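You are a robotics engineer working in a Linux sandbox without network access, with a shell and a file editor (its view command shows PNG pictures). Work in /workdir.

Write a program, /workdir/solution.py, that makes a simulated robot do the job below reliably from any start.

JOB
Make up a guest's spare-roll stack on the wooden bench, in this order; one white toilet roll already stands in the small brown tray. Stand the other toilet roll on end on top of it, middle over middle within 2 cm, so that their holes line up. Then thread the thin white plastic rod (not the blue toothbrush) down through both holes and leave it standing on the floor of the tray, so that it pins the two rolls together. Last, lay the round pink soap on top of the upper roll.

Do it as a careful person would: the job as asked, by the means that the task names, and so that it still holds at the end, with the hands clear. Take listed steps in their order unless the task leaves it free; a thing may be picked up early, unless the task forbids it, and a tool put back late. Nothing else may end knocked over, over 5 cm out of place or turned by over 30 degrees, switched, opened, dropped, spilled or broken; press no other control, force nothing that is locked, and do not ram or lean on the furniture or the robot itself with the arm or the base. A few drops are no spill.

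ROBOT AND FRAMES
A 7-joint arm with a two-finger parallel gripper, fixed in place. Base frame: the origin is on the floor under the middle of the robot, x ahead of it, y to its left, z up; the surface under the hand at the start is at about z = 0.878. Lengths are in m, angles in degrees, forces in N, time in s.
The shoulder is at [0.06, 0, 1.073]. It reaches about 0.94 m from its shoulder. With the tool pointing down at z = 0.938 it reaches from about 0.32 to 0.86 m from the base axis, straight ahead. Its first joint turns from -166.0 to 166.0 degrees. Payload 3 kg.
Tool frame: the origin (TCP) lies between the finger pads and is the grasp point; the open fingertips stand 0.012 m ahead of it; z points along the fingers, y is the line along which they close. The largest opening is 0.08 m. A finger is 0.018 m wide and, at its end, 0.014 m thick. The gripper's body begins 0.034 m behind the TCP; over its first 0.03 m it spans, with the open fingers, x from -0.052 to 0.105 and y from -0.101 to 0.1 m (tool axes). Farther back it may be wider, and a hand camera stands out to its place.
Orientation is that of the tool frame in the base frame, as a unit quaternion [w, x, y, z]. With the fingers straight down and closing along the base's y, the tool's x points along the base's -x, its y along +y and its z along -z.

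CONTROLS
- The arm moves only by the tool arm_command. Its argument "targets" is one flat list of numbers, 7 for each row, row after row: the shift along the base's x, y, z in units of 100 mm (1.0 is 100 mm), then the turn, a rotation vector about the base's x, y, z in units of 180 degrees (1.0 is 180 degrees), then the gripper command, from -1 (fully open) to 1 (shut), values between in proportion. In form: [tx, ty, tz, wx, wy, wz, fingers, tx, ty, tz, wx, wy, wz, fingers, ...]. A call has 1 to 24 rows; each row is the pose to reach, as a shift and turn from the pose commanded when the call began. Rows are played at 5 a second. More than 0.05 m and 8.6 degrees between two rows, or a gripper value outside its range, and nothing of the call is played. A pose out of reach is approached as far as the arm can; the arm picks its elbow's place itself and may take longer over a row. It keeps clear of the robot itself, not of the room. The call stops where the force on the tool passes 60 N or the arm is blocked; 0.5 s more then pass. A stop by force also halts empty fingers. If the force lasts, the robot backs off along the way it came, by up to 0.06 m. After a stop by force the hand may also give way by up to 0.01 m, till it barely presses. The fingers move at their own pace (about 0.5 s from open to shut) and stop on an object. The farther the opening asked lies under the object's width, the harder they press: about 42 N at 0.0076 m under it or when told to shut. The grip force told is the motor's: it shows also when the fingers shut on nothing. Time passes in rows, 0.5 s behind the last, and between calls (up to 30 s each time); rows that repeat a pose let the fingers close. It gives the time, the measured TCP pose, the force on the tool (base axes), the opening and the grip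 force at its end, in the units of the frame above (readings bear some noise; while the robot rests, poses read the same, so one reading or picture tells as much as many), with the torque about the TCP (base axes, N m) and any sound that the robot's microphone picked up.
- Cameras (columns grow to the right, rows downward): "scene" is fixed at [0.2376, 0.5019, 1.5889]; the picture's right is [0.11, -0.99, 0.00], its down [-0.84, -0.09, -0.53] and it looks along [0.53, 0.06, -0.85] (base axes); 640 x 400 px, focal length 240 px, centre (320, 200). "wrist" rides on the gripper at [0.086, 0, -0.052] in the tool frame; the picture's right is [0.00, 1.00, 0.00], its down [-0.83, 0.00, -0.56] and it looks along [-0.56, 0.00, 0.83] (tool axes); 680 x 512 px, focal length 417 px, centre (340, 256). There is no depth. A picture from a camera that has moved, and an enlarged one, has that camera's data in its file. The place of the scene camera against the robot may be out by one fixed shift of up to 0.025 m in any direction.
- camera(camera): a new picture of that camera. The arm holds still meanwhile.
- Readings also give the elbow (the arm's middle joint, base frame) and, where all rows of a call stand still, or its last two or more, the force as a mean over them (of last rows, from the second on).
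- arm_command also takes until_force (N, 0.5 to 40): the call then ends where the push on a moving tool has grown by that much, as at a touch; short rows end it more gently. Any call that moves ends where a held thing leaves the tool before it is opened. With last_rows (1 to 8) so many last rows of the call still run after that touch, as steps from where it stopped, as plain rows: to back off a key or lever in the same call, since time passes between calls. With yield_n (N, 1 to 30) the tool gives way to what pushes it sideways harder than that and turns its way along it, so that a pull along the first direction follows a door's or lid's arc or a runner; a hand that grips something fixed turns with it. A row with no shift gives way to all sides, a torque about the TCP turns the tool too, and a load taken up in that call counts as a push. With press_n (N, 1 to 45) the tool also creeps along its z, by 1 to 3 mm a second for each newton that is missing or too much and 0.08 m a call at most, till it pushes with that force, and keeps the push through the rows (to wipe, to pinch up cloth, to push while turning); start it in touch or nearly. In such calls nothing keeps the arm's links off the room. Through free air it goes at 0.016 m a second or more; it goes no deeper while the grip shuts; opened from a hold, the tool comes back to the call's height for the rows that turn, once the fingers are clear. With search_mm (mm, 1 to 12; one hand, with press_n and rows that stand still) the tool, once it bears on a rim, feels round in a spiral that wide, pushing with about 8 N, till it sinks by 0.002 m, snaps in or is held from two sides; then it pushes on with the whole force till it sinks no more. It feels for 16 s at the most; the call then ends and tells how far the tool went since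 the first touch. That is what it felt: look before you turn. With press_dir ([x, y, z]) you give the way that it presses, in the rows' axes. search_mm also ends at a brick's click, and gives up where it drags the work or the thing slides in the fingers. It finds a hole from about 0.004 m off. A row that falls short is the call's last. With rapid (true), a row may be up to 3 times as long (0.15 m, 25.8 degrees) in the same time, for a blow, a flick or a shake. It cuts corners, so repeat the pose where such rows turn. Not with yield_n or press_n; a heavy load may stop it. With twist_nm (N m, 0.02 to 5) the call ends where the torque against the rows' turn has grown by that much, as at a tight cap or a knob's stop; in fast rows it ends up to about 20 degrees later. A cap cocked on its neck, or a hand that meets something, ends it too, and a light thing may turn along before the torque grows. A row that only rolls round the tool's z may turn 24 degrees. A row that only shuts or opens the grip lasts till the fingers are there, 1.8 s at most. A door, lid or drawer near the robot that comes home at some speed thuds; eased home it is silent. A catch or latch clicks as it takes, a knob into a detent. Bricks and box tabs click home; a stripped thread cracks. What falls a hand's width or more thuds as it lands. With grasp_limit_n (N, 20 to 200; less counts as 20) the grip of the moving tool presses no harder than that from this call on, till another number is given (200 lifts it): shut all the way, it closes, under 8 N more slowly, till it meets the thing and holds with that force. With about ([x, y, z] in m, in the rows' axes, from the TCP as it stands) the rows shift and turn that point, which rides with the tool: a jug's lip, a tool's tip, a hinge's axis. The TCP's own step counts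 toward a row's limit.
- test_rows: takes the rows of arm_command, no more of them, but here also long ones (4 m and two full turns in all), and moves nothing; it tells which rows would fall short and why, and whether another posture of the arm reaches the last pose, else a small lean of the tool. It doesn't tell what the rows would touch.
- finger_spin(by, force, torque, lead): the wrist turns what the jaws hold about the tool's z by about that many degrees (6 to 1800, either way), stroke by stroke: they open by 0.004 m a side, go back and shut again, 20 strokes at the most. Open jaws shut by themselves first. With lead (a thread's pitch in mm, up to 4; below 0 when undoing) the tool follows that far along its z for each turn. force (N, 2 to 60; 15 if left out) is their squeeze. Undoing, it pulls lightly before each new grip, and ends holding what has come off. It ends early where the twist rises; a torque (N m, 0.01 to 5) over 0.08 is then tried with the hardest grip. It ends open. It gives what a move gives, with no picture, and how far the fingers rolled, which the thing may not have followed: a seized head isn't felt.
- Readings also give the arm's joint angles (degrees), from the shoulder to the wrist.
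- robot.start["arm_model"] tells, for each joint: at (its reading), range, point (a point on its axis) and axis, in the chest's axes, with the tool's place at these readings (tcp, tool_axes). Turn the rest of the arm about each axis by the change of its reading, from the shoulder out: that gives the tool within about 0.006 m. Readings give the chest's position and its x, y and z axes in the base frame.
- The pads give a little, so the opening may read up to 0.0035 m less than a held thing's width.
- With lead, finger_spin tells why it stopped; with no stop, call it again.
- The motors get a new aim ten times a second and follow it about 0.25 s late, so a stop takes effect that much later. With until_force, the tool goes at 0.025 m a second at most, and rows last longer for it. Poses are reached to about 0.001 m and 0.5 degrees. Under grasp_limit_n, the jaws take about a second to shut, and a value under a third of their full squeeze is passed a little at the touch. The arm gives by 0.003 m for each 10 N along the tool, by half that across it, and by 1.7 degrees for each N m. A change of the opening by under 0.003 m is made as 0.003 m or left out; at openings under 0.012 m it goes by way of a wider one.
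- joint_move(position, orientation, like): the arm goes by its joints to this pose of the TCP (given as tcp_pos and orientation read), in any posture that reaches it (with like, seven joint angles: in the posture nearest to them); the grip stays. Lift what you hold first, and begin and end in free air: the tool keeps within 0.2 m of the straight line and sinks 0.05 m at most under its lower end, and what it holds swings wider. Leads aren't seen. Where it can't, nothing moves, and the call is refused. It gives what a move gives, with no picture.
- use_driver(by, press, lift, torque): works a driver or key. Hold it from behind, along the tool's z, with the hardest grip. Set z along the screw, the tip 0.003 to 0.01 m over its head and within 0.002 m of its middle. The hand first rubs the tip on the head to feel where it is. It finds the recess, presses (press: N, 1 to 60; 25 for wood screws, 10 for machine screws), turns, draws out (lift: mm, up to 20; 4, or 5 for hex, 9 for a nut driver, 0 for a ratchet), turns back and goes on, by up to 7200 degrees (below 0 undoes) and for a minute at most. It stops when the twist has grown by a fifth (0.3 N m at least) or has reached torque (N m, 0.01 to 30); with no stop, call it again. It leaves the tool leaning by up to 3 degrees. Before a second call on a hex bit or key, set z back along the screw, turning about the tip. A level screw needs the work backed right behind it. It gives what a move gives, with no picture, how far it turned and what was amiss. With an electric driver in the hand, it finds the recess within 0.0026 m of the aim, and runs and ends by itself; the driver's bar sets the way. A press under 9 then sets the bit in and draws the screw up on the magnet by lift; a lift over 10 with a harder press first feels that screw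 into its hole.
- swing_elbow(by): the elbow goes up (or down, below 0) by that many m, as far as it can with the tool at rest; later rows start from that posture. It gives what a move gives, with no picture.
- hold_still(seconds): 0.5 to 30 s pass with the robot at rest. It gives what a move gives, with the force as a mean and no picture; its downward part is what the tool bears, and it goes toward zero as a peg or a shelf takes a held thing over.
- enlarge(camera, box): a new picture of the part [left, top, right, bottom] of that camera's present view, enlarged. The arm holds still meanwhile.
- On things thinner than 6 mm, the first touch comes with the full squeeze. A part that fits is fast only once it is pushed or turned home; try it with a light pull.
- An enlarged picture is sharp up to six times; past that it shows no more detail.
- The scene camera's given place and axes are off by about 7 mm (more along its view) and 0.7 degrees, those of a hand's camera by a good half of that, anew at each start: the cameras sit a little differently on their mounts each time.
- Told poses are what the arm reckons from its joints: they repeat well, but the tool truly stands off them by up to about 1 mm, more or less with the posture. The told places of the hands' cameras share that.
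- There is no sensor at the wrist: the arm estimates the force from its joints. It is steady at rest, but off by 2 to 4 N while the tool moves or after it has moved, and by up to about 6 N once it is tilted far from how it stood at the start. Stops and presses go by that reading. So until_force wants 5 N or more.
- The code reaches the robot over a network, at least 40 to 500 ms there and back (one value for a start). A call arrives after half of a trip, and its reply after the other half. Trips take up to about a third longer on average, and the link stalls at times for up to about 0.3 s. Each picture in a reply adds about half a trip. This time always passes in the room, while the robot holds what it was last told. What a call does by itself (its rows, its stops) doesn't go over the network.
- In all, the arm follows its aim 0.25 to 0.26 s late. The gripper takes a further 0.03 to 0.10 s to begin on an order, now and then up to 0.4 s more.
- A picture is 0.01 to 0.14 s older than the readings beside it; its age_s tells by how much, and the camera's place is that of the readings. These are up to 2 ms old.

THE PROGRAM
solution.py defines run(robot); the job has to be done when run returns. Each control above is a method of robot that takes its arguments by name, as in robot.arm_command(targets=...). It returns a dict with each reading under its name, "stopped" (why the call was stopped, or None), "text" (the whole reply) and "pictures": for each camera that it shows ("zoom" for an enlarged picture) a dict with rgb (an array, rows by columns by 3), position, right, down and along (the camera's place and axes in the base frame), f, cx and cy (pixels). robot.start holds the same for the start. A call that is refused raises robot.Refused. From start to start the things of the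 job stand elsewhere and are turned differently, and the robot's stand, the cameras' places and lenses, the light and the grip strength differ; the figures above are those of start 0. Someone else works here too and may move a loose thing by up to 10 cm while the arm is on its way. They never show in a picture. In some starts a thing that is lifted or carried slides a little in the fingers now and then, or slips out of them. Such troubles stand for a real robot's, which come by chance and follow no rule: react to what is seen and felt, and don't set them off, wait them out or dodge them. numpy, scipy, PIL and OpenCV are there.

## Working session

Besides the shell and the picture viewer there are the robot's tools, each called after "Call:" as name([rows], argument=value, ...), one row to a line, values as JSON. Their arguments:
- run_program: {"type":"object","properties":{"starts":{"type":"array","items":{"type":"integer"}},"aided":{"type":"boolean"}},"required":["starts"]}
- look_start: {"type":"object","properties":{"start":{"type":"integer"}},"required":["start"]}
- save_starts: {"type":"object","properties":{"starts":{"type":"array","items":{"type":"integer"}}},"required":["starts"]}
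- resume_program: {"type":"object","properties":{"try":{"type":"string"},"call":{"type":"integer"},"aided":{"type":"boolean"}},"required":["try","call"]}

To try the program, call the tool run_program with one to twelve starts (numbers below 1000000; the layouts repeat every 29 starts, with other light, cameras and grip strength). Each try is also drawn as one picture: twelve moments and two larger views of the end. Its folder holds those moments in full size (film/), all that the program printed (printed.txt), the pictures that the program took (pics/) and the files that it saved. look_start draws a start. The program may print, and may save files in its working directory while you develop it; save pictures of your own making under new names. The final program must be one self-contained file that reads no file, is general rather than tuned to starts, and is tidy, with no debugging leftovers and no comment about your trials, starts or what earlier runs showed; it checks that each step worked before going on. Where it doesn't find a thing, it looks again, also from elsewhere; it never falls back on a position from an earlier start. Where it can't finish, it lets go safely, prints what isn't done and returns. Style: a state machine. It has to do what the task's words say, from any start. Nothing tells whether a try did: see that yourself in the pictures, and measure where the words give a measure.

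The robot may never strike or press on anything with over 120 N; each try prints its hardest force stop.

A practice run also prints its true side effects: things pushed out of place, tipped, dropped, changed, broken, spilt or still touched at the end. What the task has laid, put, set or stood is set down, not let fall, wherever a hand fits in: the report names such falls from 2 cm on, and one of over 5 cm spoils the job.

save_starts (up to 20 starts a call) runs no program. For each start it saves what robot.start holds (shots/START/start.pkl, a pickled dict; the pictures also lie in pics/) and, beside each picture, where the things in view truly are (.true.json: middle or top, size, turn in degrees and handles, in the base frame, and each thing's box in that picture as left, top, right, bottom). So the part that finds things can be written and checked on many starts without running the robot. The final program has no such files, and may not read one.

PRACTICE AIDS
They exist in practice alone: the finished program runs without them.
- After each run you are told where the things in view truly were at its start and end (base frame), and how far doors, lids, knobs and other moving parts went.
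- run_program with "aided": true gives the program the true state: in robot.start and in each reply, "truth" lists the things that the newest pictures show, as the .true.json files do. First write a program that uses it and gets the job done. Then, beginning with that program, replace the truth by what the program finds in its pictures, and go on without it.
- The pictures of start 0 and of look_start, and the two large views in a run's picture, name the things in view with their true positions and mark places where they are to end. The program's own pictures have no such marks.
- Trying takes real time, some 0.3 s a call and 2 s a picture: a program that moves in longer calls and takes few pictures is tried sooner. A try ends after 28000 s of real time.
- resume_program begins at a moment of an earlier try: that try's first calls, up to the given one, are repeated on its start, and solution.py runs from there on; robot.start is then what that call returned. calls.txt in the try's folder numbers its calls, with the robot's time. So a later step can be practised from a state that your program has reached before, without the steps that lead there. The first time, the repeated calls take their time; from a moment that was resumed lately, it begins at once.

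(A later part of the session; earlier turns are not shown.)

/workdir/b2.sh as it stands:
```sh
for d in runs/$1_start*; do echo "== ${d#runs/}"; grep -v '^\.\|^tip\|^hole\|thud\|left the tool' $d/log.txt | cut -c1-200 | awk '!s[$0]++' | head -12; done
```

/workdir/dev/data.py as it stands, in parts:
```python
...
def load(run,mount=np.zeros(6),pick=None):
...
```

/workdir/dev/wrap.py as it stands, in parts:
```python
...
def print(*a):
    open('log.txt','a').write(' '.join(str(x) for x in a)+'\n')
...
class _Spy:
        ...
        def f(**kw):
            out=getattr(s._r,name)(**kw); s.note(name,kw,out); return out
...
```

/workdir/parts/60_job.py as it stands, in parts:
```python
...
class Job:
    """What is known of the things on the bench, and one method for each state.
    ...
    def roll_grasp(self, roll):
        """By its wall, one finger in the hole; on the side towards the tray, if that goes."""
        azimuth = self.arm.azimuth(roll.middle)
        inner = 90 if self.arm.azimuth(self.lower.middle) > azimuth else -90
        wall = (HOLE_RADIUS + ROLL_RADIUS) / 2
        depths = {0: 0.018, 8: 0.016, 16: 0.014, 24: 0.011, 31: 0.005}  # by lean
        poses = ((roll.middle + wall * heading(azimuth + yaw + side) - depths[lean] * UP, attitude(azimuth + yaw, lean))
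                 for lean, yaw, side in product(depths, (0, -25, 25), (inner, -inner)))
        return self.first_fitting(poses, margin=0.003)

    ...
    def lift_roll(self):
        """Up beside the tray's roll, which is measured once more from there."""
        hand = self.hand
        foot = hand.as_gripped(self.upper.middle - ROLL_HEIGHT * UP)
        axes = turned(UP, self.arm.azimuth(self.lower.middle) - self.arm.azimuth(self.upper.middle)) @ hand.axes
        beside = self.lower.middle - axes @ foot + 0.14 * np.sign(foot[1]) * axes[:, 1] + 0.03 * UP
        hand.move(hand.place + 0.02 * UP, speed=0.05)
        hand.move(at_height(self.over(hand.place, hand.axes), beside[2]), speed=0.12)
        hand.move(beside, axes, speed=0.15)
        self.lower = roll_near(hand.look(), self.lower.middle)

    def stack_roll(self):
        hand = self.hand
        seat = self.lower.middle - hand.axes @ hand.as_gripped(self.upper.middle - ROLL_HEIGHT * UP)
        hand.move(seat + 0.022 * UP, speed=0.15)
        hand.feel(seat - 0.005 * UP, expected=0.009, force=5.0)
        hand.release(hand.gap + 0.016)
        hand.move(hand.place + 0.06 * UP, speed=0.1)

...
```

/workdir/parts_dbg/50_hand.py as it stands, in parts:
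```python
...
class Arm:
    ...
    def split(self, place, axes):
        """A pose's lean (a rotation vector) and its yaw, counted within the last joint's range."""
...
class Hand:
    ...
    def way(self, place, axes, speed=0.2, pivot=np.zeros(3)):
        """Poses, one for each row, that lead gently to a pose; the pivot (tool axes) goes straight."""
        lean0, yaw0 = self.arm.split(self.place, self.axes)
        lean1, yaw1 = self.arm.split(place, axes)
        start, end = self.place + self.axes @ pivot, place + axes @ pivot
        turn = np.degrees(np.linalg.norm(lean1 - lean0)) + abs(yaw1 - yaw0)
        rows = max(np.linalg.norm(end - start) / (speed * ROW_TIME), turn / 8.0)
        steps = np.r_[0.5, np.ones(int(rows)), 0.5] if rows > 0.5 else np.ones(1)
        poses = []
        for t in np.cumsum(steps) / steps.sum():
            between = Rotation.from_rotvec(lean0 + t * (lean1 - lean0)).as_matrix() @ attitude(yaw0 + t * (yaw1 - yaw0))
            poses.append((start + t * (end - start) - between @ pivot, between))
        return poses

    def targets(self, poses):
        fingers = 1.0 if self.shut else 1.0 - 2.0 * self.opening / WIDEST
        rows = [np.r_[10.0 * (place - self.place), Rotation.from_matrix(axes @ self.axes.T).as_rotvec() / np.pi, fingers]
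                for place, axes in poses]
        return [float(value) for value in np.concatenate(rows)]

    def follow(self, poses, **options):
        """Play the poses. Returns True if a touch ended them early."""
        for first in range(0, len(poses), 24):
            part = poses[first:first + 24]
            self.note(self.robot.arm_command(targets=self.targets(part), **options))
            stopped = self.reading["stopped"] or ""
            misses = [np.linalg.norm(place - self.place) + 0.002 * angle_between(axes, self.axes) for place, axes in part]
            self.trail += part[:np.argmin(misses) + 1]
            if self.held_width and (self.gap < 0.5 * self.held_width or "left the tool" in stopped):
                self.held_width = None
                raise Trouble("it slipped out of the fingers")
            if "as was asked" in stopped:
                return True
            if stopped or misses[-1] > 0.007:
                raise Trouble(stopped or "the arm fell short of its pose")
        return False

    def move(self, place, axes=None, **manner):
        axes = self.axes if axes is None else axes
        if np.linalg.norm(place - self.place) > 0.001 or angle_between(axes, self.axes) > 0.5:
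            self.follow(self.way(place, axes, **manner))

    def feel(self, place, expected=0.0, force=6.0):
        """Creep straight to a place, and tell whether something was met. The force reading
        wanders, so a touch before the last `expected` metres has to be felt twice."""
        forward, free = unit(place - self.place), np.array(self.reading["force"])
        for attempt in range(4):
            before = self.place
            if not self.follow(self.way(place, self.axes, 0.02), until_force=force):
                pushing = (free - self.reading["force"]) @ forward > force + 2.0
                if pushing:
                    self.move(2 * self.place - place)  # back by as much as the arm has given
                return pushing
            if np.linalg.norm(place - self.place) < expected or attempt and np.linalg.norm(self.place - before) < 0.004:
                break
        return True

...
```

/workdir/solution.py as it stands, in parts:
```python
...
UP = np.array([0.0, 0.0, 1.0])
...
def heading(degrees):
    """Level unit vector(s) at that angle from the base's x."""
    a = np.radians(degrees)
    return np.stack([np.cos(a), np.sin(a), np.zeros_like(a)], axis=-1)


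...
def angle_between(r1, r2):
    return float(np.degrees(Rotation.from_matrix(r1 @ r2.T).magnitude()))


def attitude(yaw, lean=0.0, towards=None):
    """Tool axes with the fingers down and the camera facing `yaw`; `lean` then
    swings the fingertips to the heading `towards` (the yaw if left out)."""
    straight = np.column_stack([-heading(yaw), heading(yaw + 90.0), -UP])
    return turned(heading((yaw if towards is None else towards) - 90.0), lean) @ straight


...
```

```bash
cd /workdir && python3 - <<'E'
def sub(f,a,b):
    s=open(f).read(); assert s.count(a)==1,(f,a,s.count(a)); open(f,'w').write(s.replace(a,b))
J='parts/60_job.py'; H='parts/50_hand.py'
sub(H,'''            between = Rotation.from_rotvec(lean0 + t * (lean1 - lean0)).as_matrix() @ attitude(yaw0 + t * (yaw1 - yaw0))
''','''            lean, yaw = lean0 + t * (lean1 - lean0), yaw0 + t * (yaw1 - yaw0)
            between = Rotation.from_rotvec(lean).as_matrix() @ attitude(yaw)
''')
sub(H,'''        rows = [np.r_[10.0 * (place - self.place), Rotation.from_matrix(axes @ self.axes.T).as_rotvec() / np.pi, fingers]
                for place, axes in poses]
        return [float(value) for value in np.concatenate(rows)]
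''','''        rows = []
        for place, axes in poses:
            turn = Rotation.from_matrix(axes @ self.axes.T).as_rotvec()
            rows += np.r_[10.0 * (place - self.place), turn / np.pi, fingers].tolist()
        return rows
''')
sub(H,'''[np.linalg.norm(place - self.place) + 0.002 * angle_between(axes, self.axes) for place, axes in part]''','''[np.linalg.norm(p - self.place) + 0.002 * angle_between(r, self.axes) for p, r in part]''')
sub(H,'''            if np.linalg.norm(place - self.place) < expected or attempt and np.linalg.norm(self.place - before) < 0.004:
''','''            again = attempt > 0 and np.linalg.norm(self.place - before) < 0.004
            if again or np.linalg.norm(place - self.place) < expected:
''')
sub(J,'''        poses = ((roll.middle + wall * heading(azimuth + yaw + side) - depths[lean] * UP, attitude(azimuth + yaw, lean))
                 for lean, yaw, side in product(depths, (0, -25, 25), (inner, -inner)))
''','''        poses = ((roll.middle + wall * heading(yaw + side) - depths[lean] * UP, attitude(yaw, lean))
                 for lean, yaw, side in product(depths, (azimuth, azimuth - 25, azimuth + 25), (inner, -inner)))
''')
sub(J,'axes[:, 1] + 0.03 * UP','axes[:, 1] + 0.033 * UP')
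sub(J,'hand.move(seat + 0.022 * UP','hand.move(seat + 0.03 * UP')
E
cat > dev/offset.py <<'E'


# ---- practice: stack it badly the first time
_rng=np.random.default_rng(); _once=[]
def _bad(f=Job.stack_roll):
    def g(job):
        if _once: return f(job)
        _once.append(1); m=job.lower.middle; job.lower.middle=m+_rng.uniform(0.015,0.03)*heading(_rng.uniform(0,360))
        print('SCEN offset',job.lower.middle-m)
        try: f(job)
        finally: job.lower.middle=m
    Job.stack_roll=g
_bad()
E
cat parts/*.py dev/offset.py dev/wrap.py > solution.py; python3 -c "import solution"
```

```text
(no output)
```

Call:
run_program(starts=[35,37,38,39,11,19], aided=true)

```text
start 35: the program ran to its end; ended at 224 s after 130 calls; force stops 0; side effects: none; picture: runs/016_start35/film.png
truly, at the start (base frame, m): toilet roll middle [0.142, 0.714, 0.929], turned -79.0 degrees; toilet roll middle [0.321, 0.573, 0.933], turned -132.0 degrees; stirring rod middle [0.504, 0.41, 0.885], turned -132.0 degrees; tag tray top [0.321, 0.573, 0.884], turned -132.0 degrees; guest soap middle [0.566, 0.478, 0.887], turned -10.0 degrees
truly, at the end (base frame, m): toilet roll middle [0.32, 0.574, 1.031], turned -98.0 degrees; toilet roll middle [0.321, 0.573, 0.933], turned -132.0 degrees; guest soap middle [0.318, 0.573, 1.087], turned -7.0 degrees; tag tray middle [0.321, 0.573, 0.891], turned -132.0 degrees
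truly, parts that move: kitchen scale tare button slides from 0 (shut) to 2 (open) mm: -0 at the start, -0 to -0 on the way, -0 at the end

start 37: the program ran to its end; ended at 250 s after 116 calls; force stops 0; side effects: none; picture: runs/016_start37/film.png
truly, at the start (base frame, m): toilet roll middle [0.178, 0.649, 0.928], turned 59.0 degrees; toilet roll middle [0.387, 0.506, 0.932], turned -139.0 degrees; stirring rod middle [0.546, 0.32, 0.884], turned -139.0 degrees; guest soap middle [0.662, 0.375, 0.887], turned -28.0 degrees
truly, at the end (base frame, m): toilet roll middle [0.388, 0.507, 1.03], turned 30.0 degrees; toilet roll middle [0.388, 0.506, 0.932], turned -139.0 degrees; guest soap middle [0.386, 0.507, 1.087], turned -28.0 degrees; tag tray middle [0.387, 0.506, 0.89], turned -139.0 degrees
truly, parts that move: kitchen scale tare button slides from 0 (shut) to 2 (open) mm: -0 at the start, -0 to -0 on the way, -0 at the end; top mending drawer slides from 0 (shut) to 578 (open) mm: 0 at the start, 0 to 0 on the way, 0 at the end; bathroom cleaner spray trigger turns from 0 (shut) to 20 (open) degrees: -0 at the start, -0 to -0 on the way, -0 at the end

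start 38: the program ran to its end; ended at 261 s after 117 calls; force stops 0; side effects: none; picture: runs/016_start38/film.png
truly, at the start (base frame, m): toilet roll middle [0.22, 0.728, 0.938], turned 41.0 degrees; toilet roll middle [0.356, 0.529, 0.942], turned -136.0 degrees; stirring rod middle [0.527, 0.353, 0.894], turned -136.0 degrees; tag tray top [0.356, 0.529, 0.893], turned -136.0 degrees; guest soap middle [0.519, 0.484, 0.897], turned -123.0 degrees; tag tray middle [0.356, 0.529, 0.9], turned -136.0 degrees
truly, at the end (base frame, m): toilet roll middle [0.356, 0.529, 1.04], turned 19.0 degrees; toilet roll middle [0.356, 0.529, 0.942], turned -136.0 degrees; guest soap middle [0.353, 0.53, 1.097], turned -122.0 degrees; tag tray middle [0.356, 0.529, 0.9], turned -136.0 degrees
truly, parts that move: kitchen scale tare button slides from 0 (shut) to 2 (open) mm: -0 at the start, -0 to -0 on the way, -0 at the end; clothes peg jaw turns from 0 (shut) to 17 (open) degrees: -0 at the start, -0 to -0 on the way, -0 at the end

start 39: the program ran to its end; ended at 213 s after 115 calls; force stops 0; side effects: none; picture: runs/016_start39/film.png
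truly, at the start (base frame, m): toilet roll middle [0.121, 0.634, 0.939], turned 109.0 degrees; toilet roll middle [0.27, 0.576, 0.943], turned -129.0 degrees; stirring rod middle [0.46, 0.421, 0.895], turned -129.0 degrees; tag tray top [0.27, 0.576, 0.894], turned -129.0 degrees; guest soap middle [0.505, 0.493, 0.898], turned 101.0 degrees; tag tray middle [0.27, 0.576, 0.901], turned -129.0 degrees
truly, at the end (base frame, m): toilet roll middle [0.27, 0.578, 1.041], turned 87.0 degrees; toilet roll middle [0.27, 0.579, 0.943], turned -129.0 degrees; guest soap middle [0.267, 0.576, 1.098], turned 93.0 degrees; tag tray middle [0.271, 0.577, 0.901], turned -129.0 degrees
truly, parts that move: kitchen scale tare button slides from 0 (shut) to 2 (open) mm: -0 at the start, -0 to -0 on the way, -0 at the end

start 11: the program ran to its end; ended at 216 s after 127 calls; force stops 0; side effects: none; picture: runs/016_start11/film.png
truly, at the start (base frame, m): toilet roll middle [0.094, 0.796, 0.926], turned -144.0 degrees; toilet roll middle [0.321, 0.626, 0.93], turned -135.0 degrees; stirring rod middle [0.494, 0.453, 0.882], turned -135.0 degrees; tag tray top [0.321, 0.626, 0.881], turned -135.0 degrees; guest soap middle [0.506, 0.608, 0.885], turned -108.0 degrees
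truly, at the end (base frame, m): toilet roll middle [0.319, 0.627, 1.028], turned -165.0 degrees; toilet roll middle [0.32, 0.626, 0.93], turned -135.0 degrees; guest soap middle [0.317, 0.627, 1.085], turned -109.0 degrees; tag tray middle [0.321, 0.626, 0.888], turned -135.0 degrees
truly, parts that move: kitchen scale tare button slides from 0 (shut) to 2 (open) mm: -0 at the start, -0 to -0 on the way, -0 at the end; clothes peg jaw turns from 0 (shut) to 17 (open) degrees: -0 at the start, -0 to -0 on the way, -0 at the end; clothes peg jaw turns from 0 (shut) to 17 (open) degrees: -0 at the start, -0 to -0 on the way, -0 at the end; clothes peg jaw turns from 0 (shut) to 17 (open) degrees: -0 at the start, -0 to -0 on the way, -0 at the end

start 19: the program ran to its end; ended at 234 s after 114 calls; force stops 0; side effects: none; picture: runs/016_start19/film.png
truly, at the start (base frame, m): toilet roll middle [0.257, 0.615, 0.925], turned -150.0 degrees; toilet roll middle [0.415, 0.556, 0.929], turned -141.0 degrees; stirring rod middle [0.57, 0.366, 0.881], turned -141.0 degrees; tag tray top [0.415, 0.556, 0.879], turned -141.0 degrees; guest soap middle [0.639, 0.399, 0.883], turned 120.0 degrees; tag tray middle [0.415, 0.556, 0.887], turned -141.0 degrees
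truly, at the end (base frame, m): toilet roll middle [0.415, 0.556, 1.027], turned -167.0 degrees; toilet roll middle [0.415, 0.556, 0.929], turned -141.0 degrees; guest soap middle [0.414, 0.555, 1.083], turned 120.0 degrees; tag tray middle [0.415, 0.556, 0.887], turned -141.0 degrees
truly, parts that move: kitchen scale tare button slides from 0 (shut) to 2 (open) mm: -0 at the start, -0 to -0 on the way, -0 at the end
```

```bash
cd /workdir && sh b2.sh 016; grep -c '^\. take_roll' runs/016*/log.txt
```

```text
== 016_start11
SCEN offset [0.0098 0.0123 0.    ]
take_rod: the rod has moved
Done: the rolls are stacked and pinned, with the soap on top.
== 016_start19
SCEN offset [-0.0237 -0.0166  0.    ]
Done: the rolls are stacked and pinned, with the soap on top.
== 016_start35
take_roll: the roll is not seen in its place
SCEN offset [0.0187 0.01   0.    ]
Done: the rolls are stacked and pinned, with the soap on top.
== 016_start37
SCEN offset [-0.0216 -0.0065  0.    ]
Done: the rolls are stacked and pinned, with the soap on top.
== 016_start38
SCEN offset [-0.0113  0.0276  0.    ]
Done: the rolls are stacked and pinned, with the soap on top.
== 016_start39
SCEN offset [-0.0016 -0.023   0.    ]
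Done: the rolls are stacked and pinned, with the soap on top.
runs/016_start11/log.txt:2
runs/016_start19/log.txt:2
runs/016_start35/log.txt:3
runs/016_start37/log.txt:2
runs/016_start38/log.txt:2
runs/016_start39/log.txt:2
```

```bash
cd /workdir && cat parts/*.py > solution.py && python3 -c "import solution" && md5sum solution.py && wc -l solution.py
```

```text
abc397924b82ae87458def8453460f5d  solution.py
972 solution.py
```

Call:
run_program(starts=[1000,1001,1002,1003,1004,1005,1006,1007,1008,1009,1010,1011])

```text
start 1000: the program ran to its end; ended at 186 s after 98 calls; force stops 0; side effects: none; picture: runs/017_start1000/film.png
truly, at the start (base frame, m): toilet roll middle [0.076, 0.774, 0.921], turned -51.0 degrees; toilet roll middle [0.278, 0.575, 0.925], turned -132.0 degrees; stirring rod middle [0.461, 0.412, 0.877], turned -132.0 degrees; guest soap middle [0.376, 0.394, 0.88], turned 178.0 degrees; tag tray middle [0.278, 0.575, 0.883], turned -132.0 degrees
truly, at the end (base frame, m): toilet roll middle [0.274, 0.575, 1.023], turned -74.0 degrees; toilet roll middle [0.277, 0.575, 0.925], turned -132.0 degrees; guest soap middle [0.271, 0.575, 1.08], turned 179.0 degrees; tag tray middle [0.278, 0.575, 0.883], turned -132.0 degrees
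truly, parts that move: kitchen scale tare button slides from 0 (shut) to 2 (open) mm: -0 at the start, -0 to -0 on the way, -0 at the end; top peg drawer slides from 0 (shut) to 578 (open) mm: 0 at the start, 0 to 0 on the way, 0 at the end; top mending drawer slides from 0 (shut) to 578 (open) mm: 0 at the start, 0 to 0 on the way, 0 at the end; right detergent cupboard door turns from 0 (shut) to 95 (open) degrees: 0 at the start, 0 to 0 on the way, 0 at the end
Done: the rolls are stacked and pinned, with the soap on top.

start 1001: the program ran to its end; ended at 198 s after 113 calls; force stops 0; side effects: none; picture: runs/017_start1001/film.png
truly, at the start (base frame, m): toilet roll middle [0.156, 0.725, 0.931], turned -41.0 degrees; toilet roll middle [0.241, 0.603, 0.935], turned -131.0 degrees; stirring rod middle [0.426, 0.443, 0.887], turned -131.0 degrees; tag tray top [0.241, 0.603, 0.886], turned -131.0 degrees; guest soap middle [0.54, 0.372, 0.89], turned 142.0 degrees
truly, at the end (base frame, m): toilet roll middle [0.241, 0.604, 1.033], turned -51.0 degrees; toilet roll middle [0.241, 0.603, 0.935], turned -131.0 degrees; guest soap middle [0.238, 0.602, 1.09], turned 143.0 degrees; tag tray middle [0.241, 0.603, 0.893], turned -131.0 degrees
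truly, parts that move: kitchen scale tare button slides from 0 (shut) to 2 (open) mm: -0 at the start, -0 to -0 on the way, -0 at the end; clothes peg jaw turns from 0 (shut) to 17 (open) degrees: -0 at the start, -0 to -0 on the way, -0 at the end; clothes peg jaw turns from 0 (shut) to 17 (open) degrees: -0 at the start, -0 to -0 on the way, -0 at the end; clothes peg jaw turns from 0 (shut) to 17 (open) degrees: -0 at the start, -0 to -0 on the way, -0 at the end; top mending drawer slides from 0 (shut) to 578 (open) mm: 0 at the start, 0 to 0 on the way, 0 at the end; third mending drawer slides from 0 (shut) to 578 (open) mm: 0 at the start, 0 to 0 on the way, 0 at the end
lay_soap: it slipped out of the fingers
check_soap: the soap does not lie on the upper roll
Done: the rolls are stacked and pinned, with the soap on top.

start 1002: the program ran to its end; ended at 177 s after 98 calls; force stops 0; side effects: none; picture: runs/017_start1002/film.png
truly, at the start (base frame, m): toilet roll middle [0.169, 0.62, 0.932], turned 80.0 degrees; toilet roll middle [0.352, 0.515, 0.936], turned -136.0 degrees; stirring rod middle [0.521, 0.337, 0.888], turned -136.0 degrees; tag tray top [0.352, 0.515, 0.887], turned -136.0 degrees; guest soap middle [0.572, 0.424, 0.89], turned -123.0 degrees
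truly, at the end (base frame, m): toilet roll middle [0.353, 0.515, 1.034], turned 59.0 degrees; toilet roll middle [0.352, 0.515, 0.936], turned -136.0 degrees; guest soap middle [0.352, 0.514, 1.09], turned -123.0 degrees; tag tray middle [0.352, 0.515, 0.894], turned -136.0 degrees
truly, parts that move: kitchen scale tare button slides from 0 (shut) to 2 (open) mm: -0 at the start, -0 to -0 on the way, -0 at the end
Done: the rolls are stacked and pinned, with the soap on top.

start 1003: the program ran to its end; ended at 227 s after 103 calls; force stops 0; side effects: none; picture: runs/017_start1003/film.png
truly, at the start (base frame, m): toilet roll middle [0.024, 0.714, 0.928], turned -126.0 degrees; toilet roll middle [0.263, 0.624, 0.932], turned -130.0 degrees; stirring rod middle [0.452, 0.467, 0.884], turned -130.0 degrees; guest soap middle [0.477, 0.377, 0.887], turned -42.0 degrees
truly, at the end (base frame, m): toilet roll middle [0.27, 0.622, 1.03], turned -155.0 degrees; toilet roll middle [0.263, 0.624, 0.932], turned -130.0 degrees; guest soap middle [0.267, 0.621, 1.087], turned -41.0 degrees; tag tray middle [0.263, 0.624, 0.89], turned -130.0 degrees
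truly, parts that move: kitchen scale tare button slides from 0 (shut) to 2 (open) mm: -0 at the start, -0 to -0 on the way, -0 at the end; top peg drawer slides from 0 (shut) to 578 (open) mm: 0 at the start, 0 to 0 on the way, 0 at the end; top mending drawer slides from 0 (shut) to 578 (open) mm: 0 at the start, 0 to 0 on the way, 0 at the end; right detergent cupboard door turns from 0 (shut) to 95 (open) degrees: 0 at the start, 0 to 0 on the way, 0 at the end
take_roll: the roll is not seen in its place
Done: the rolls are stacked and pinned, with the soap on top.

start 1004: the program ran to its end; ended at 266 s after 135 calls; force stops 0; side effects: none; picture: runs/017_start1004/film.png
truly, at the start (base frame, m): toilet roll middle [0.178, 0.661, 0.922], turned -155.0 degrees; toilet roll middle [0.379, 0.503, 0.926], turned -140.0 degrees; stirring rod middle [0.535, 0.314, 0.878], turned -140.0 degrees; guest soap middle [0.41, 0.3, 0.881], turned 116.0 degrees; tag tray middle [0.379, 0.503, 0.884], turned -140.0 degrees
truly, at the end (base frame, m): toilet roll middle [0.38, 0.503, 1.024], turned 173.0 degrees; toilet roll middle [0.379, 0.503, 0.926], turned -140.0 degrees; guest soap middle [0.378, 0.502, 1.081], turned 118.0 degrees; tag tray middle [0.379, 0.503, 0.884], turned -140.0 degrees
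truly, parts that move: kitchen scale tare button slides from 0 (shut) to 2 (open) mm: -0 at the start, -0 to -0 on the way, -0 at the end; top peg drawer slides from 0 (shut) to 578 (open) mm: 0 at the start, 0 to 0 on the way, 0 at the end; top mending drawer slides from 0 (shut) to 578 (open) mm: 0 at the start, 0 to 0 on the way, 0 at the end; right detergent cupboard door turns from 0 (shut) to 95 (open) degrees: 0 at the start, 0 to 0 on the way, 0 at the end
take_roll: the roll is not seen in its place
lay_soap: it slipped out of the fingers
check_soap: the soap does not lie on the upper roll
lay_soap: it slipped out of the fingers
check_soap: the soap does not lie on the upper roll
Done: the rolls are stacked and pinned, with the soap on top.

start 1005: the program ran to its end; ended at 190 s after 99 calls; force stops 0; side effects: none; picture: runs/017_start1005/film.png
truly, at the start (base frame, m): toilet roll middle [0.257, 0.615, 0.925], turned -150.0 degrees; toilet roll middle [0.415, 0.556, 0.929], turned -141.0 degrees; stirring rod middle [0.57, 0.367, 0.881], turned -141.0 degrees; tag tray top [0.415, 0.556, 0.879], turned -141.0 degrees; guest soap middle [0.639, 0.399, 0.883], turned 120.0 degrees; tag tray middle [0.415, 0.556, 0.887], turned -141.0 degrees
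truly, at the end (base frame, m): toilet roll middle [0.414, 0.556, 1.027], turned -166.0 degrees; toilet roll middle [0.415, 0.556, 0.929], turned -141.0 degrees; guest soap middle [0.411, 0.556, 1.083], turned 120.0 degrees; tag tray middle [0.415, 0.556, 0.887], turned -141.0 degrees
truly, parts that move: kitchen scale tare button slides from 0 (shut) to 2 (open) mm: -0 at the start, -0 to -0 on the way, -0 at the end; bathroom cleaner spray trigger turns from 0 (shut) to 20 (open) degrees: -0 at the start, -0 to -0 on the way, -0 at the end
take_rod: the rod has moved
Done: the rolls are stacked and pinned, with the soap on top.

start 1006: the program ran to its end; ended at 202 s after 95 calls; force stops 0; side effects: none; picture: runs/017_start1006/film.png
truly, at the start (base frame, m): toilet roll middle [0.069, 0.661, 0.935], turned -7.0 degrees; toilet roll middle [0.23, 0.581, 0.938], turned -128.0 degrees; stirring rod middle [0.423, 0.43, 0.89], turned -128.0 degrees; tag tray top [0.23, 0.581, 0.889], turned -128.0 degrees; guest soap middle [0.536, 0.351, 0.893], turned 179.0 degrees
truly, at the end (base frame, m): toilet roll middle [0.231, 0.582, 1.036], turned -25.0 degrees; toilet roll middle [0.229, 0.582, 0.938], turned -128.0 degrees; guest soap middle [0.229, 0.581, 1.093], turned 179.0 degrees; tag tray middle [0.229, 0.582, 0.896], turned -128.0 degrees
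truly, parts that move: kitchen scale tare button slides from 0 (shut) to 2 (open) mm: -0 at the start, -0 to -0 on the way, -0 at the end; top mending drawer slides from 0 (shut) to 578 (open) mm: 0 at the start, 0 to 0 on the way, 0 at the end
Done: the rolls are stacked and pinned, with the soap on top.

start 1007: the program ran to its end; ended at 182 s after 94 calls; force stops 0; side effects: none; picture: runs/017_start1007/film.png
truly, at the start (base frame, m): toilet roll middle [0.235, 0.745, 0.928], turned 41.0 degrees; toilet roll middle [0.349, 0.593, 0.932], turned -136.0 degrees; stirring rod middle [0.519, 0.416, 0.884], turned -136.0 degrees; tag tray top [0.349, 0.593, 0.883], turned -136.0 degrees; guest soap middle [0.4, 0.417, 0.886], turned 10.0 degrees; tag tray middle [0.349, 0.593, 0.89], turned -136.0 degrees
truly, at the end (base frame, m): toilet roll middle [0.349, 0.594, 1.03], turned 24.0 degrees; toilet roll middle [0.349, 0.593, 0.932], turned -136.0 degrees; guest soap middle [0.348, 0.593, 1.086], turned 10.0 degrees; tag tray middle [0.349, 0.593, 0.89], turned -136.0 degrees
truly, parts that move: kitchen scale tare button slides from 0 (shut) to 2 (open) mm: -0 at the start, -0 to -0 on the way, -0 at the end; right detergent cupboard door turns from 0 (shut) to 95 (open) degrees: 0 at the start, 0 to 0 on the way, 0 at the end
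Done: the rolls are stacked and pinned, with the soap on top.

start 1008: the program ran to its end; ended at 184 s after 107 calls; force stops 0; side effects: none; picture: runs/017_start1008/film.png
truly, at the start (base frame, m): toilet roll middle [0.184, 0.671, 0.926], turned -140.0 degrees; toilet roll middle [0.349, 0.601, 0.93], turned -137.0 degrees; stirring rod middle [0.517, 0.423, 0.882], turned -137.0 degrees; tag tray top [0.349, 0.601, 0.881], turned -137.0 degrees; guest soap middle [0.54, 0.565, 0.885], turned 33.0 degrees
truly, at the end (base frame, m): toilet roll middle [0.347, 0.606, 1.028], turned -164.0 degrees; toilet roll middle [0.349, 0.601, 0.93], turned -137.0 degrees; guest soap middle [0.345, 0.606, 1.085], turned 33.0 degrees; tag tray middle [0.349, 0.601, 0.888], turned -137.0 degrees
truly, parts that move: kitchen scale tare button slides from 0 (shut) to 2 (open) mm: -0 at the start, -0 to -0 on the way, -0 at the end; clothes peg jaw turns from 0 (shut) to 17 (open) degrees: -0 at the start, -0 to -0 on the way, -0 at the end; clothes peg jaw turns from 0 (shut) to 17 (open) degrees: -0 at the start, -0 to -0 on the way, -0 at the end
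take_roll: the roll is not seen in its place
Done: the rolls are stacked and pinned, with the soap on top.

start 1009: the program ran to its end; ended at 196 s after 97 calls; force stops 0; side effects: none; picture: runs/017_start1009/film.png
truly, at the start (base frame, m): toilet roll middle [0.156, 0.706, 0.923], turned 137.0 degrees; toilet roll middle [0.363, 0.557, 0.927], turned -139.0 degrees; stirring rod middle [0.524, 0.372, 0.879], turned -139.0 degrees; guest soap middle [0.681, 0.321, 0.883], turned 133.0 degrees
truly, at the end (base frame, m): toilet roll middle [0.363, 0.558, 1.025], turned 114.0 degrees; toilet roll middle [0.363, 0.557, 0.927], turned -139.0 degrees; guest soap middle [0.36, 0.558, 1.083], turned 133.0 degrees; tag tray middle [0.363, 0.557, 0.885], turned -139.0 degrees
truly, parts that move: kitchen scale tare button slides from 0 (shut) to 2 (open) mm: -0 at the start, -0 to -0 on the way, -0 at the end; top mending drawer slides from 0 (shut) to 578 (open) mm: 0 at the start, 0 to 0 on the way, 0 at the end
Done: the rolls are stacked and pinned, with the soap on top.

start 1010: the program ran to its end; ended at 190 s after 106 calls; force stops 0; side effects: none; picture: runs/017_start1010/film.png
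truly, at the start (base frame, m): toilet roll middle [0.252, 0.751, 0.932], turned -172.0 degrees; toilet roll middle [0.428, 0.527, 0.936], turned -141.0 degrees; stirring rod middle [0.581, 0.335, 0.888], turned -141.0 degrees; guest soap middle [0.677, 0.362, 0.89], turned 43.0 degrees
truly, at the end (base frame, m): toilet roll middle [0.428, 0.525, 1.034], turned 168.0 degrees; toilet roll middle [0.428, 0.527, 0.936], turned -141.0 degrees; guest soap middle [0.426, 0.524, 1.09], turned 45.0 degrees; tag tray middle [0.428, 0.527, 0.894], turned -141.0 degrees
truly, parts that move: kitchen scale tare button slides from 0 (shut) to 2 (open) mm: -0 at the start, -0 to -0 on the way, -0 at the end; top peg drawer slides from 0 (shut) to 578 (open) mm: 0 at the start, 0 to 0 on the way, 0 at the end; top mending drawer slides from 0 (shut) to 578 (open) mm: 0 at the start, 0 to 0 on the way, 0 at the end; third mending drawer slides from 0 (shut) to 578 (open) mm: 0 at the start, 0 to 0 on the way, 0 at the end; bathroom cleaner spray trigger turns from 0 (shut) to 20 (open) degrees: -0 at the start, -0 to -0 on the way, -0 at the end
take_rod: the rod has moved
Done: the rolls are stacked and pinned, with the soap on top.

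start 1011: the program ran to its end; ended at 170 s after 97 calls; force stops 0; side effects: none; picture: runs/017_start1011/film.png
truly, at the start (base frame, m): toilet roll middle [0.152, 0.706, 0.926], turned 152.0 degrees; toilet roll middle [0.314, 0.5, 0.93], turned -134.0 degrees; stirring rod middle [0.491, 0.33, 0.882], turned -134.0 degrees; tag tray top [0.314, 0.5, 0.881], turned -134.0 degrees; guest soap middle [0.457, 0.474, 0.885], turned 126.0 degrees
truly, at the end (base frame, m): toilet roll middle [0.316, 0.5, 1.028], turned 132.0 degrees; toilet roll middle [0.314, 0.5, 0.93], turned -134.0 degrees; guest soap middle [0.316, 0.5, 1.085], turned 127.0 degrees; tag tray middle [0.314, 0.5, 0.888], turned -134.0 degrees
truly, parts that move: kitchen scale tare button slides from 0 (shut) to 2 (open) mm: -0 at the start, -0 to -0 on the way, -0 at the end; clothes peg jaw turns from 0 (shut) to 17 (open) degrees: -0 at the start, -0 to -0 on the way, -0 at the end
Done: the rolls are stacked and pinned, with the soap on top.
```

```bash
cd /workdir && ls runs/017_start1000 runs/017_start1000/pics | head -20 | tr '\n' ' '; cat > dev/holes.py <<'E'
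import glob,json,sys,cv2,numpy as np
tiles=[]
for r in sorted(glob.glob('runs/%s_start*'%sys.argv[1])):
    C=[]
    for f in sorted(glob.glob(r+'/pics/*_wrist.png')):
        j=json.load(open(f.replace('.png','.json')))
        a=[v for k,v in j.items() if 'along' in k or 'look' in k or 'forward' in k][0]
        if a[2]<-0.993: C.append(cv2.imread(f)[165:405,220:460])
    pink=[i for i,c in enumerate(C)]
    t=np.hstack([cv2.resize(c,(140,140)) for c in (C[0][60:180,60:180],C[-2][60:180,60:180],C[-1])])
    cv2.putText(t,r.split('start')[1],(2,14),0,0.5,(0,0,255),1); tiles.append(cv2.copyMakeBorder(t,2,2,4,4,0))
while len(tiles)%3: tiles.append(tiles[0]*0)
cv2.imwrite('v/holes_%s.png'%sys.argv[1],np.vstack([np.hstack(tiles[i:i+3]) for i in range(0,len(tiles),3)]))
E
python3 dev/holes.py 017
```

```text
runs/017_start1000: calls.txt film film.png pics printed.txt solution.py  runs/017_start1000/pics: 000_scene.json 000_scene.png 000_wrist.json 000_wrist.png 002_wrist.json 002_wrist.png 004_wrist.json 004_wrist.png 007_wrist.json 007_wrist.png 010_wrist.json 
```

View /workdir/v/holes_017.png

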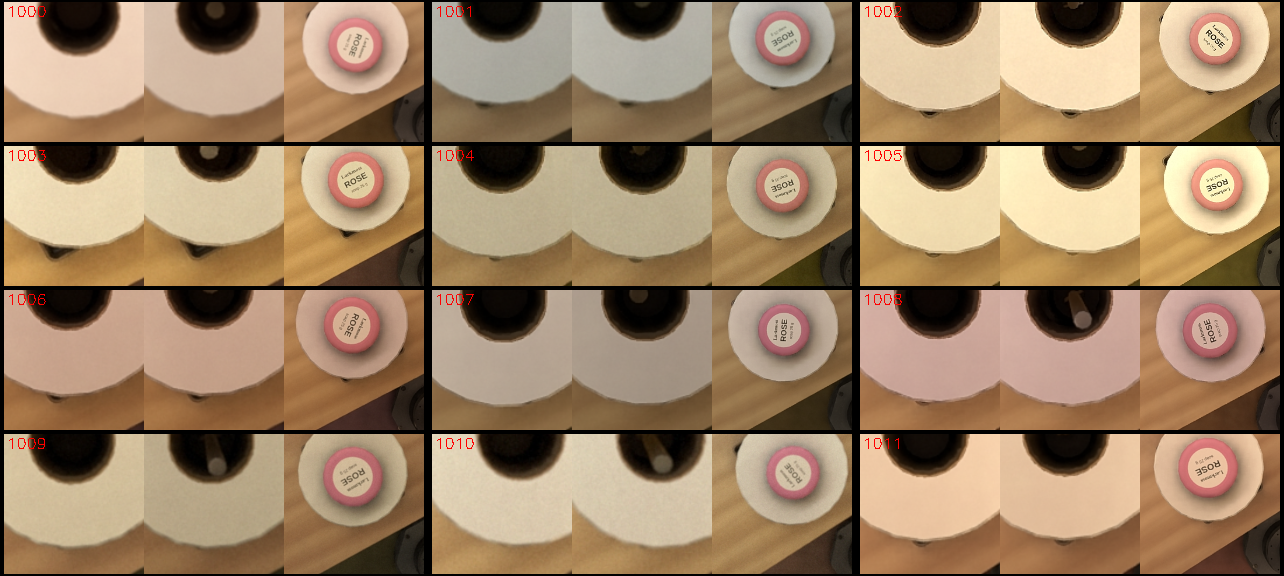

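View /workdir/runs/017_start1004/film.png

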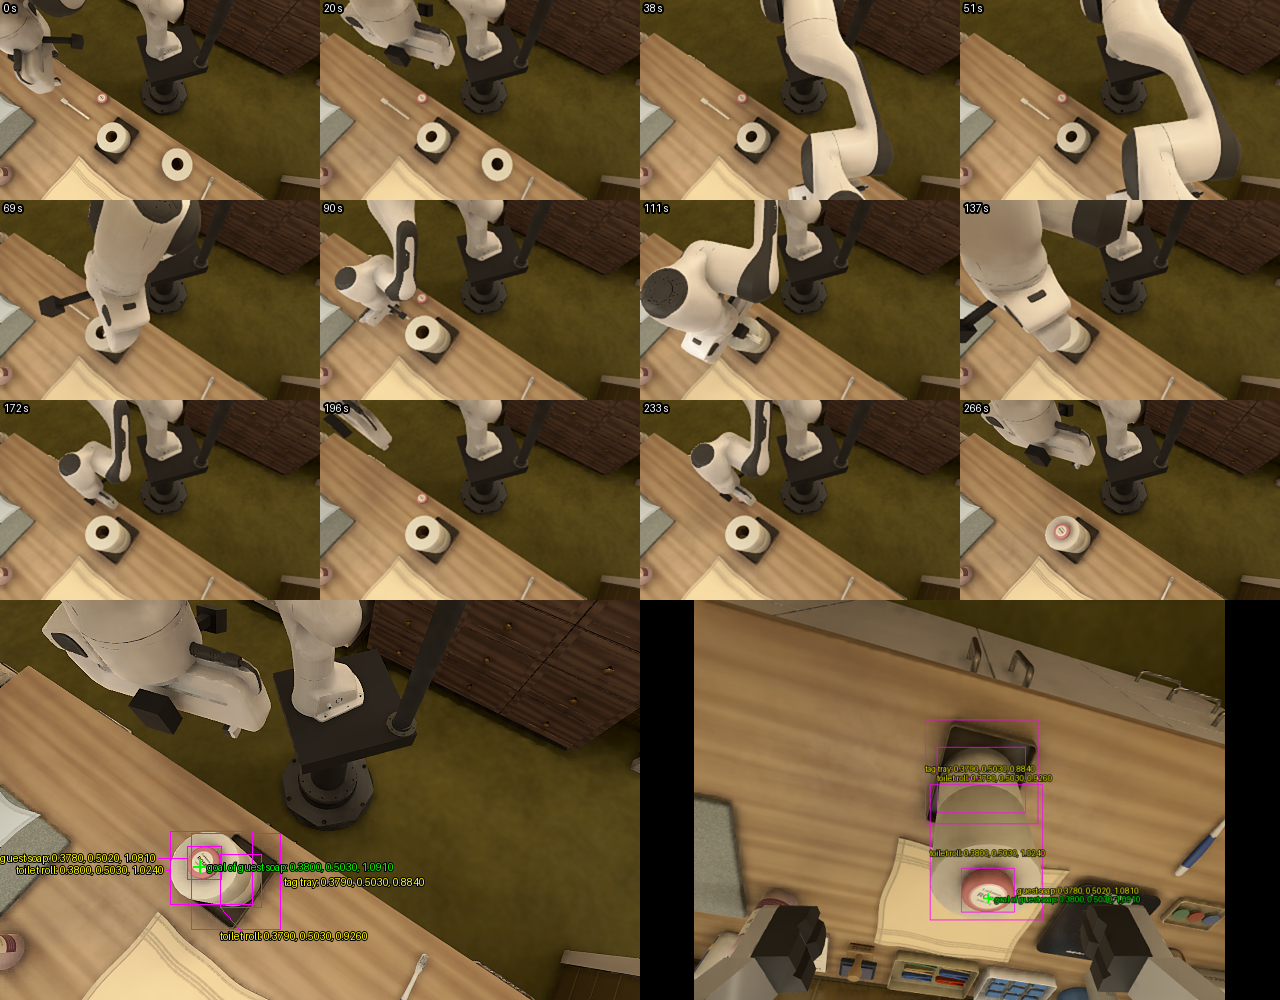

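```bash
cd /workdir && sed -i 's/\[165:405,220:460\]/[107:347,220:460]/' dev/holes.py && python3 dev/holes.py 017
```

```text
(no output)
```

View /workdir/v/holes_017.png

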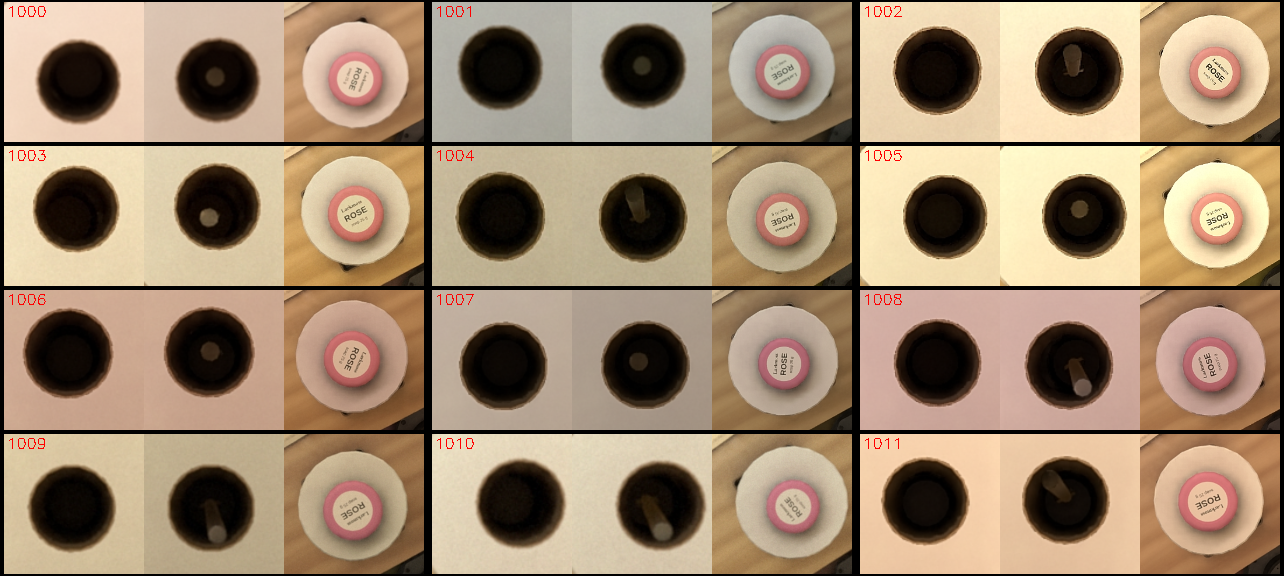

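```bash
cd /workdir && cat runs/017_start1000/pics/002_wrist.json | tr -d ' \n' | cut -c1-500; echo; cat > dev/holem.py <<'E'
import glob,json,sys,cv2,numpy as np
from scipy import ndimage
out=[]
for r in sorted(sum([glob.glob('runs/%s_start*'%a) for a in sys.argv[1:]],[])):
    C=[]
    for f in sorted(glob.glob(r+'/pics/*_wrist.png')):
        j=json.load(open(f.replace('.png','.json')))
        a=[v for k,v in j.items() if 'along' in k or 'look' in k or 'forward' in k][0]
        if a[2]<-0.993: C.append(f)
    if len(C)<4: continue
    row=[]
    for f in (C[0],C[-2]):
        im=cv2.GaussianBlur(cv2.imread(f)[167:287,280:400].astype(np.float32),(0,0),0.8)+4; b=im.max(2)
        m=b<0.7*np.median(b); cy,cx=ndimage.center_of_mass(m); R=np.sqrt(m.sum()/np.pi); Y,X=np.mgrid[:120,:120]; d=np.hypot(X-cx,Y-cy)/R
        dark,pale=np.percentile(b[d<0.62],[40,96])
        a=np.linspace(0,2*np.pi,48,endpoint=False); rr=np.linspace(0,0.7,15)[:,None]*R
        P=ndimage.map_coordinates(b,[cy+rr*np.sin(a),cx+rr*np.cos(a)],order=1)
        k=int(0.62*R)|1; T=(b/cv2.morphologyEx(b,cv2.MORPH_OPEN,cv2.getStructuringElement(cv2.MORPH_ELLIPSE,(k,k))))[d<0.7]
        row+=[pale/(2*dark+4),pale/dark,np.percentile(T,96)]
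    out.append(row)
out=np.array(out); np.set_printoptions(precision=2,linewidth=170); print(len(out))
for k in range(3): print('empty',np.sort(out[:,k])[-5:],'rod',np.sort(out[:,3+k])[:6])
E
python3 dev/holem.py 015 016 017
```

```text
{"position":[0.2631,0.2904,1.2904],"right":[-0.8204,0.5719,0.0005],"down":[0.4741,0.6795,0.5598],"along":[0.3198,0.4595,-0.8286],"f":417.0,"cx":340.0,"cy":256.0,"age_s":0.104}

24
empty [0.76 0.8  1.08 5.12 5.16] rod [1.61 1.72 1.78 1.8  1.83 1.86]
empty [ 1.74  1.82  2.38 11.22 11.37] rod [3.59 3.8  3.89 4.05 4.06 4.17]
empty [1.39 1.51 1.75 1.77 2.75] rod [3.49 3.54 3.68 3.71 3.75 3.95]
```

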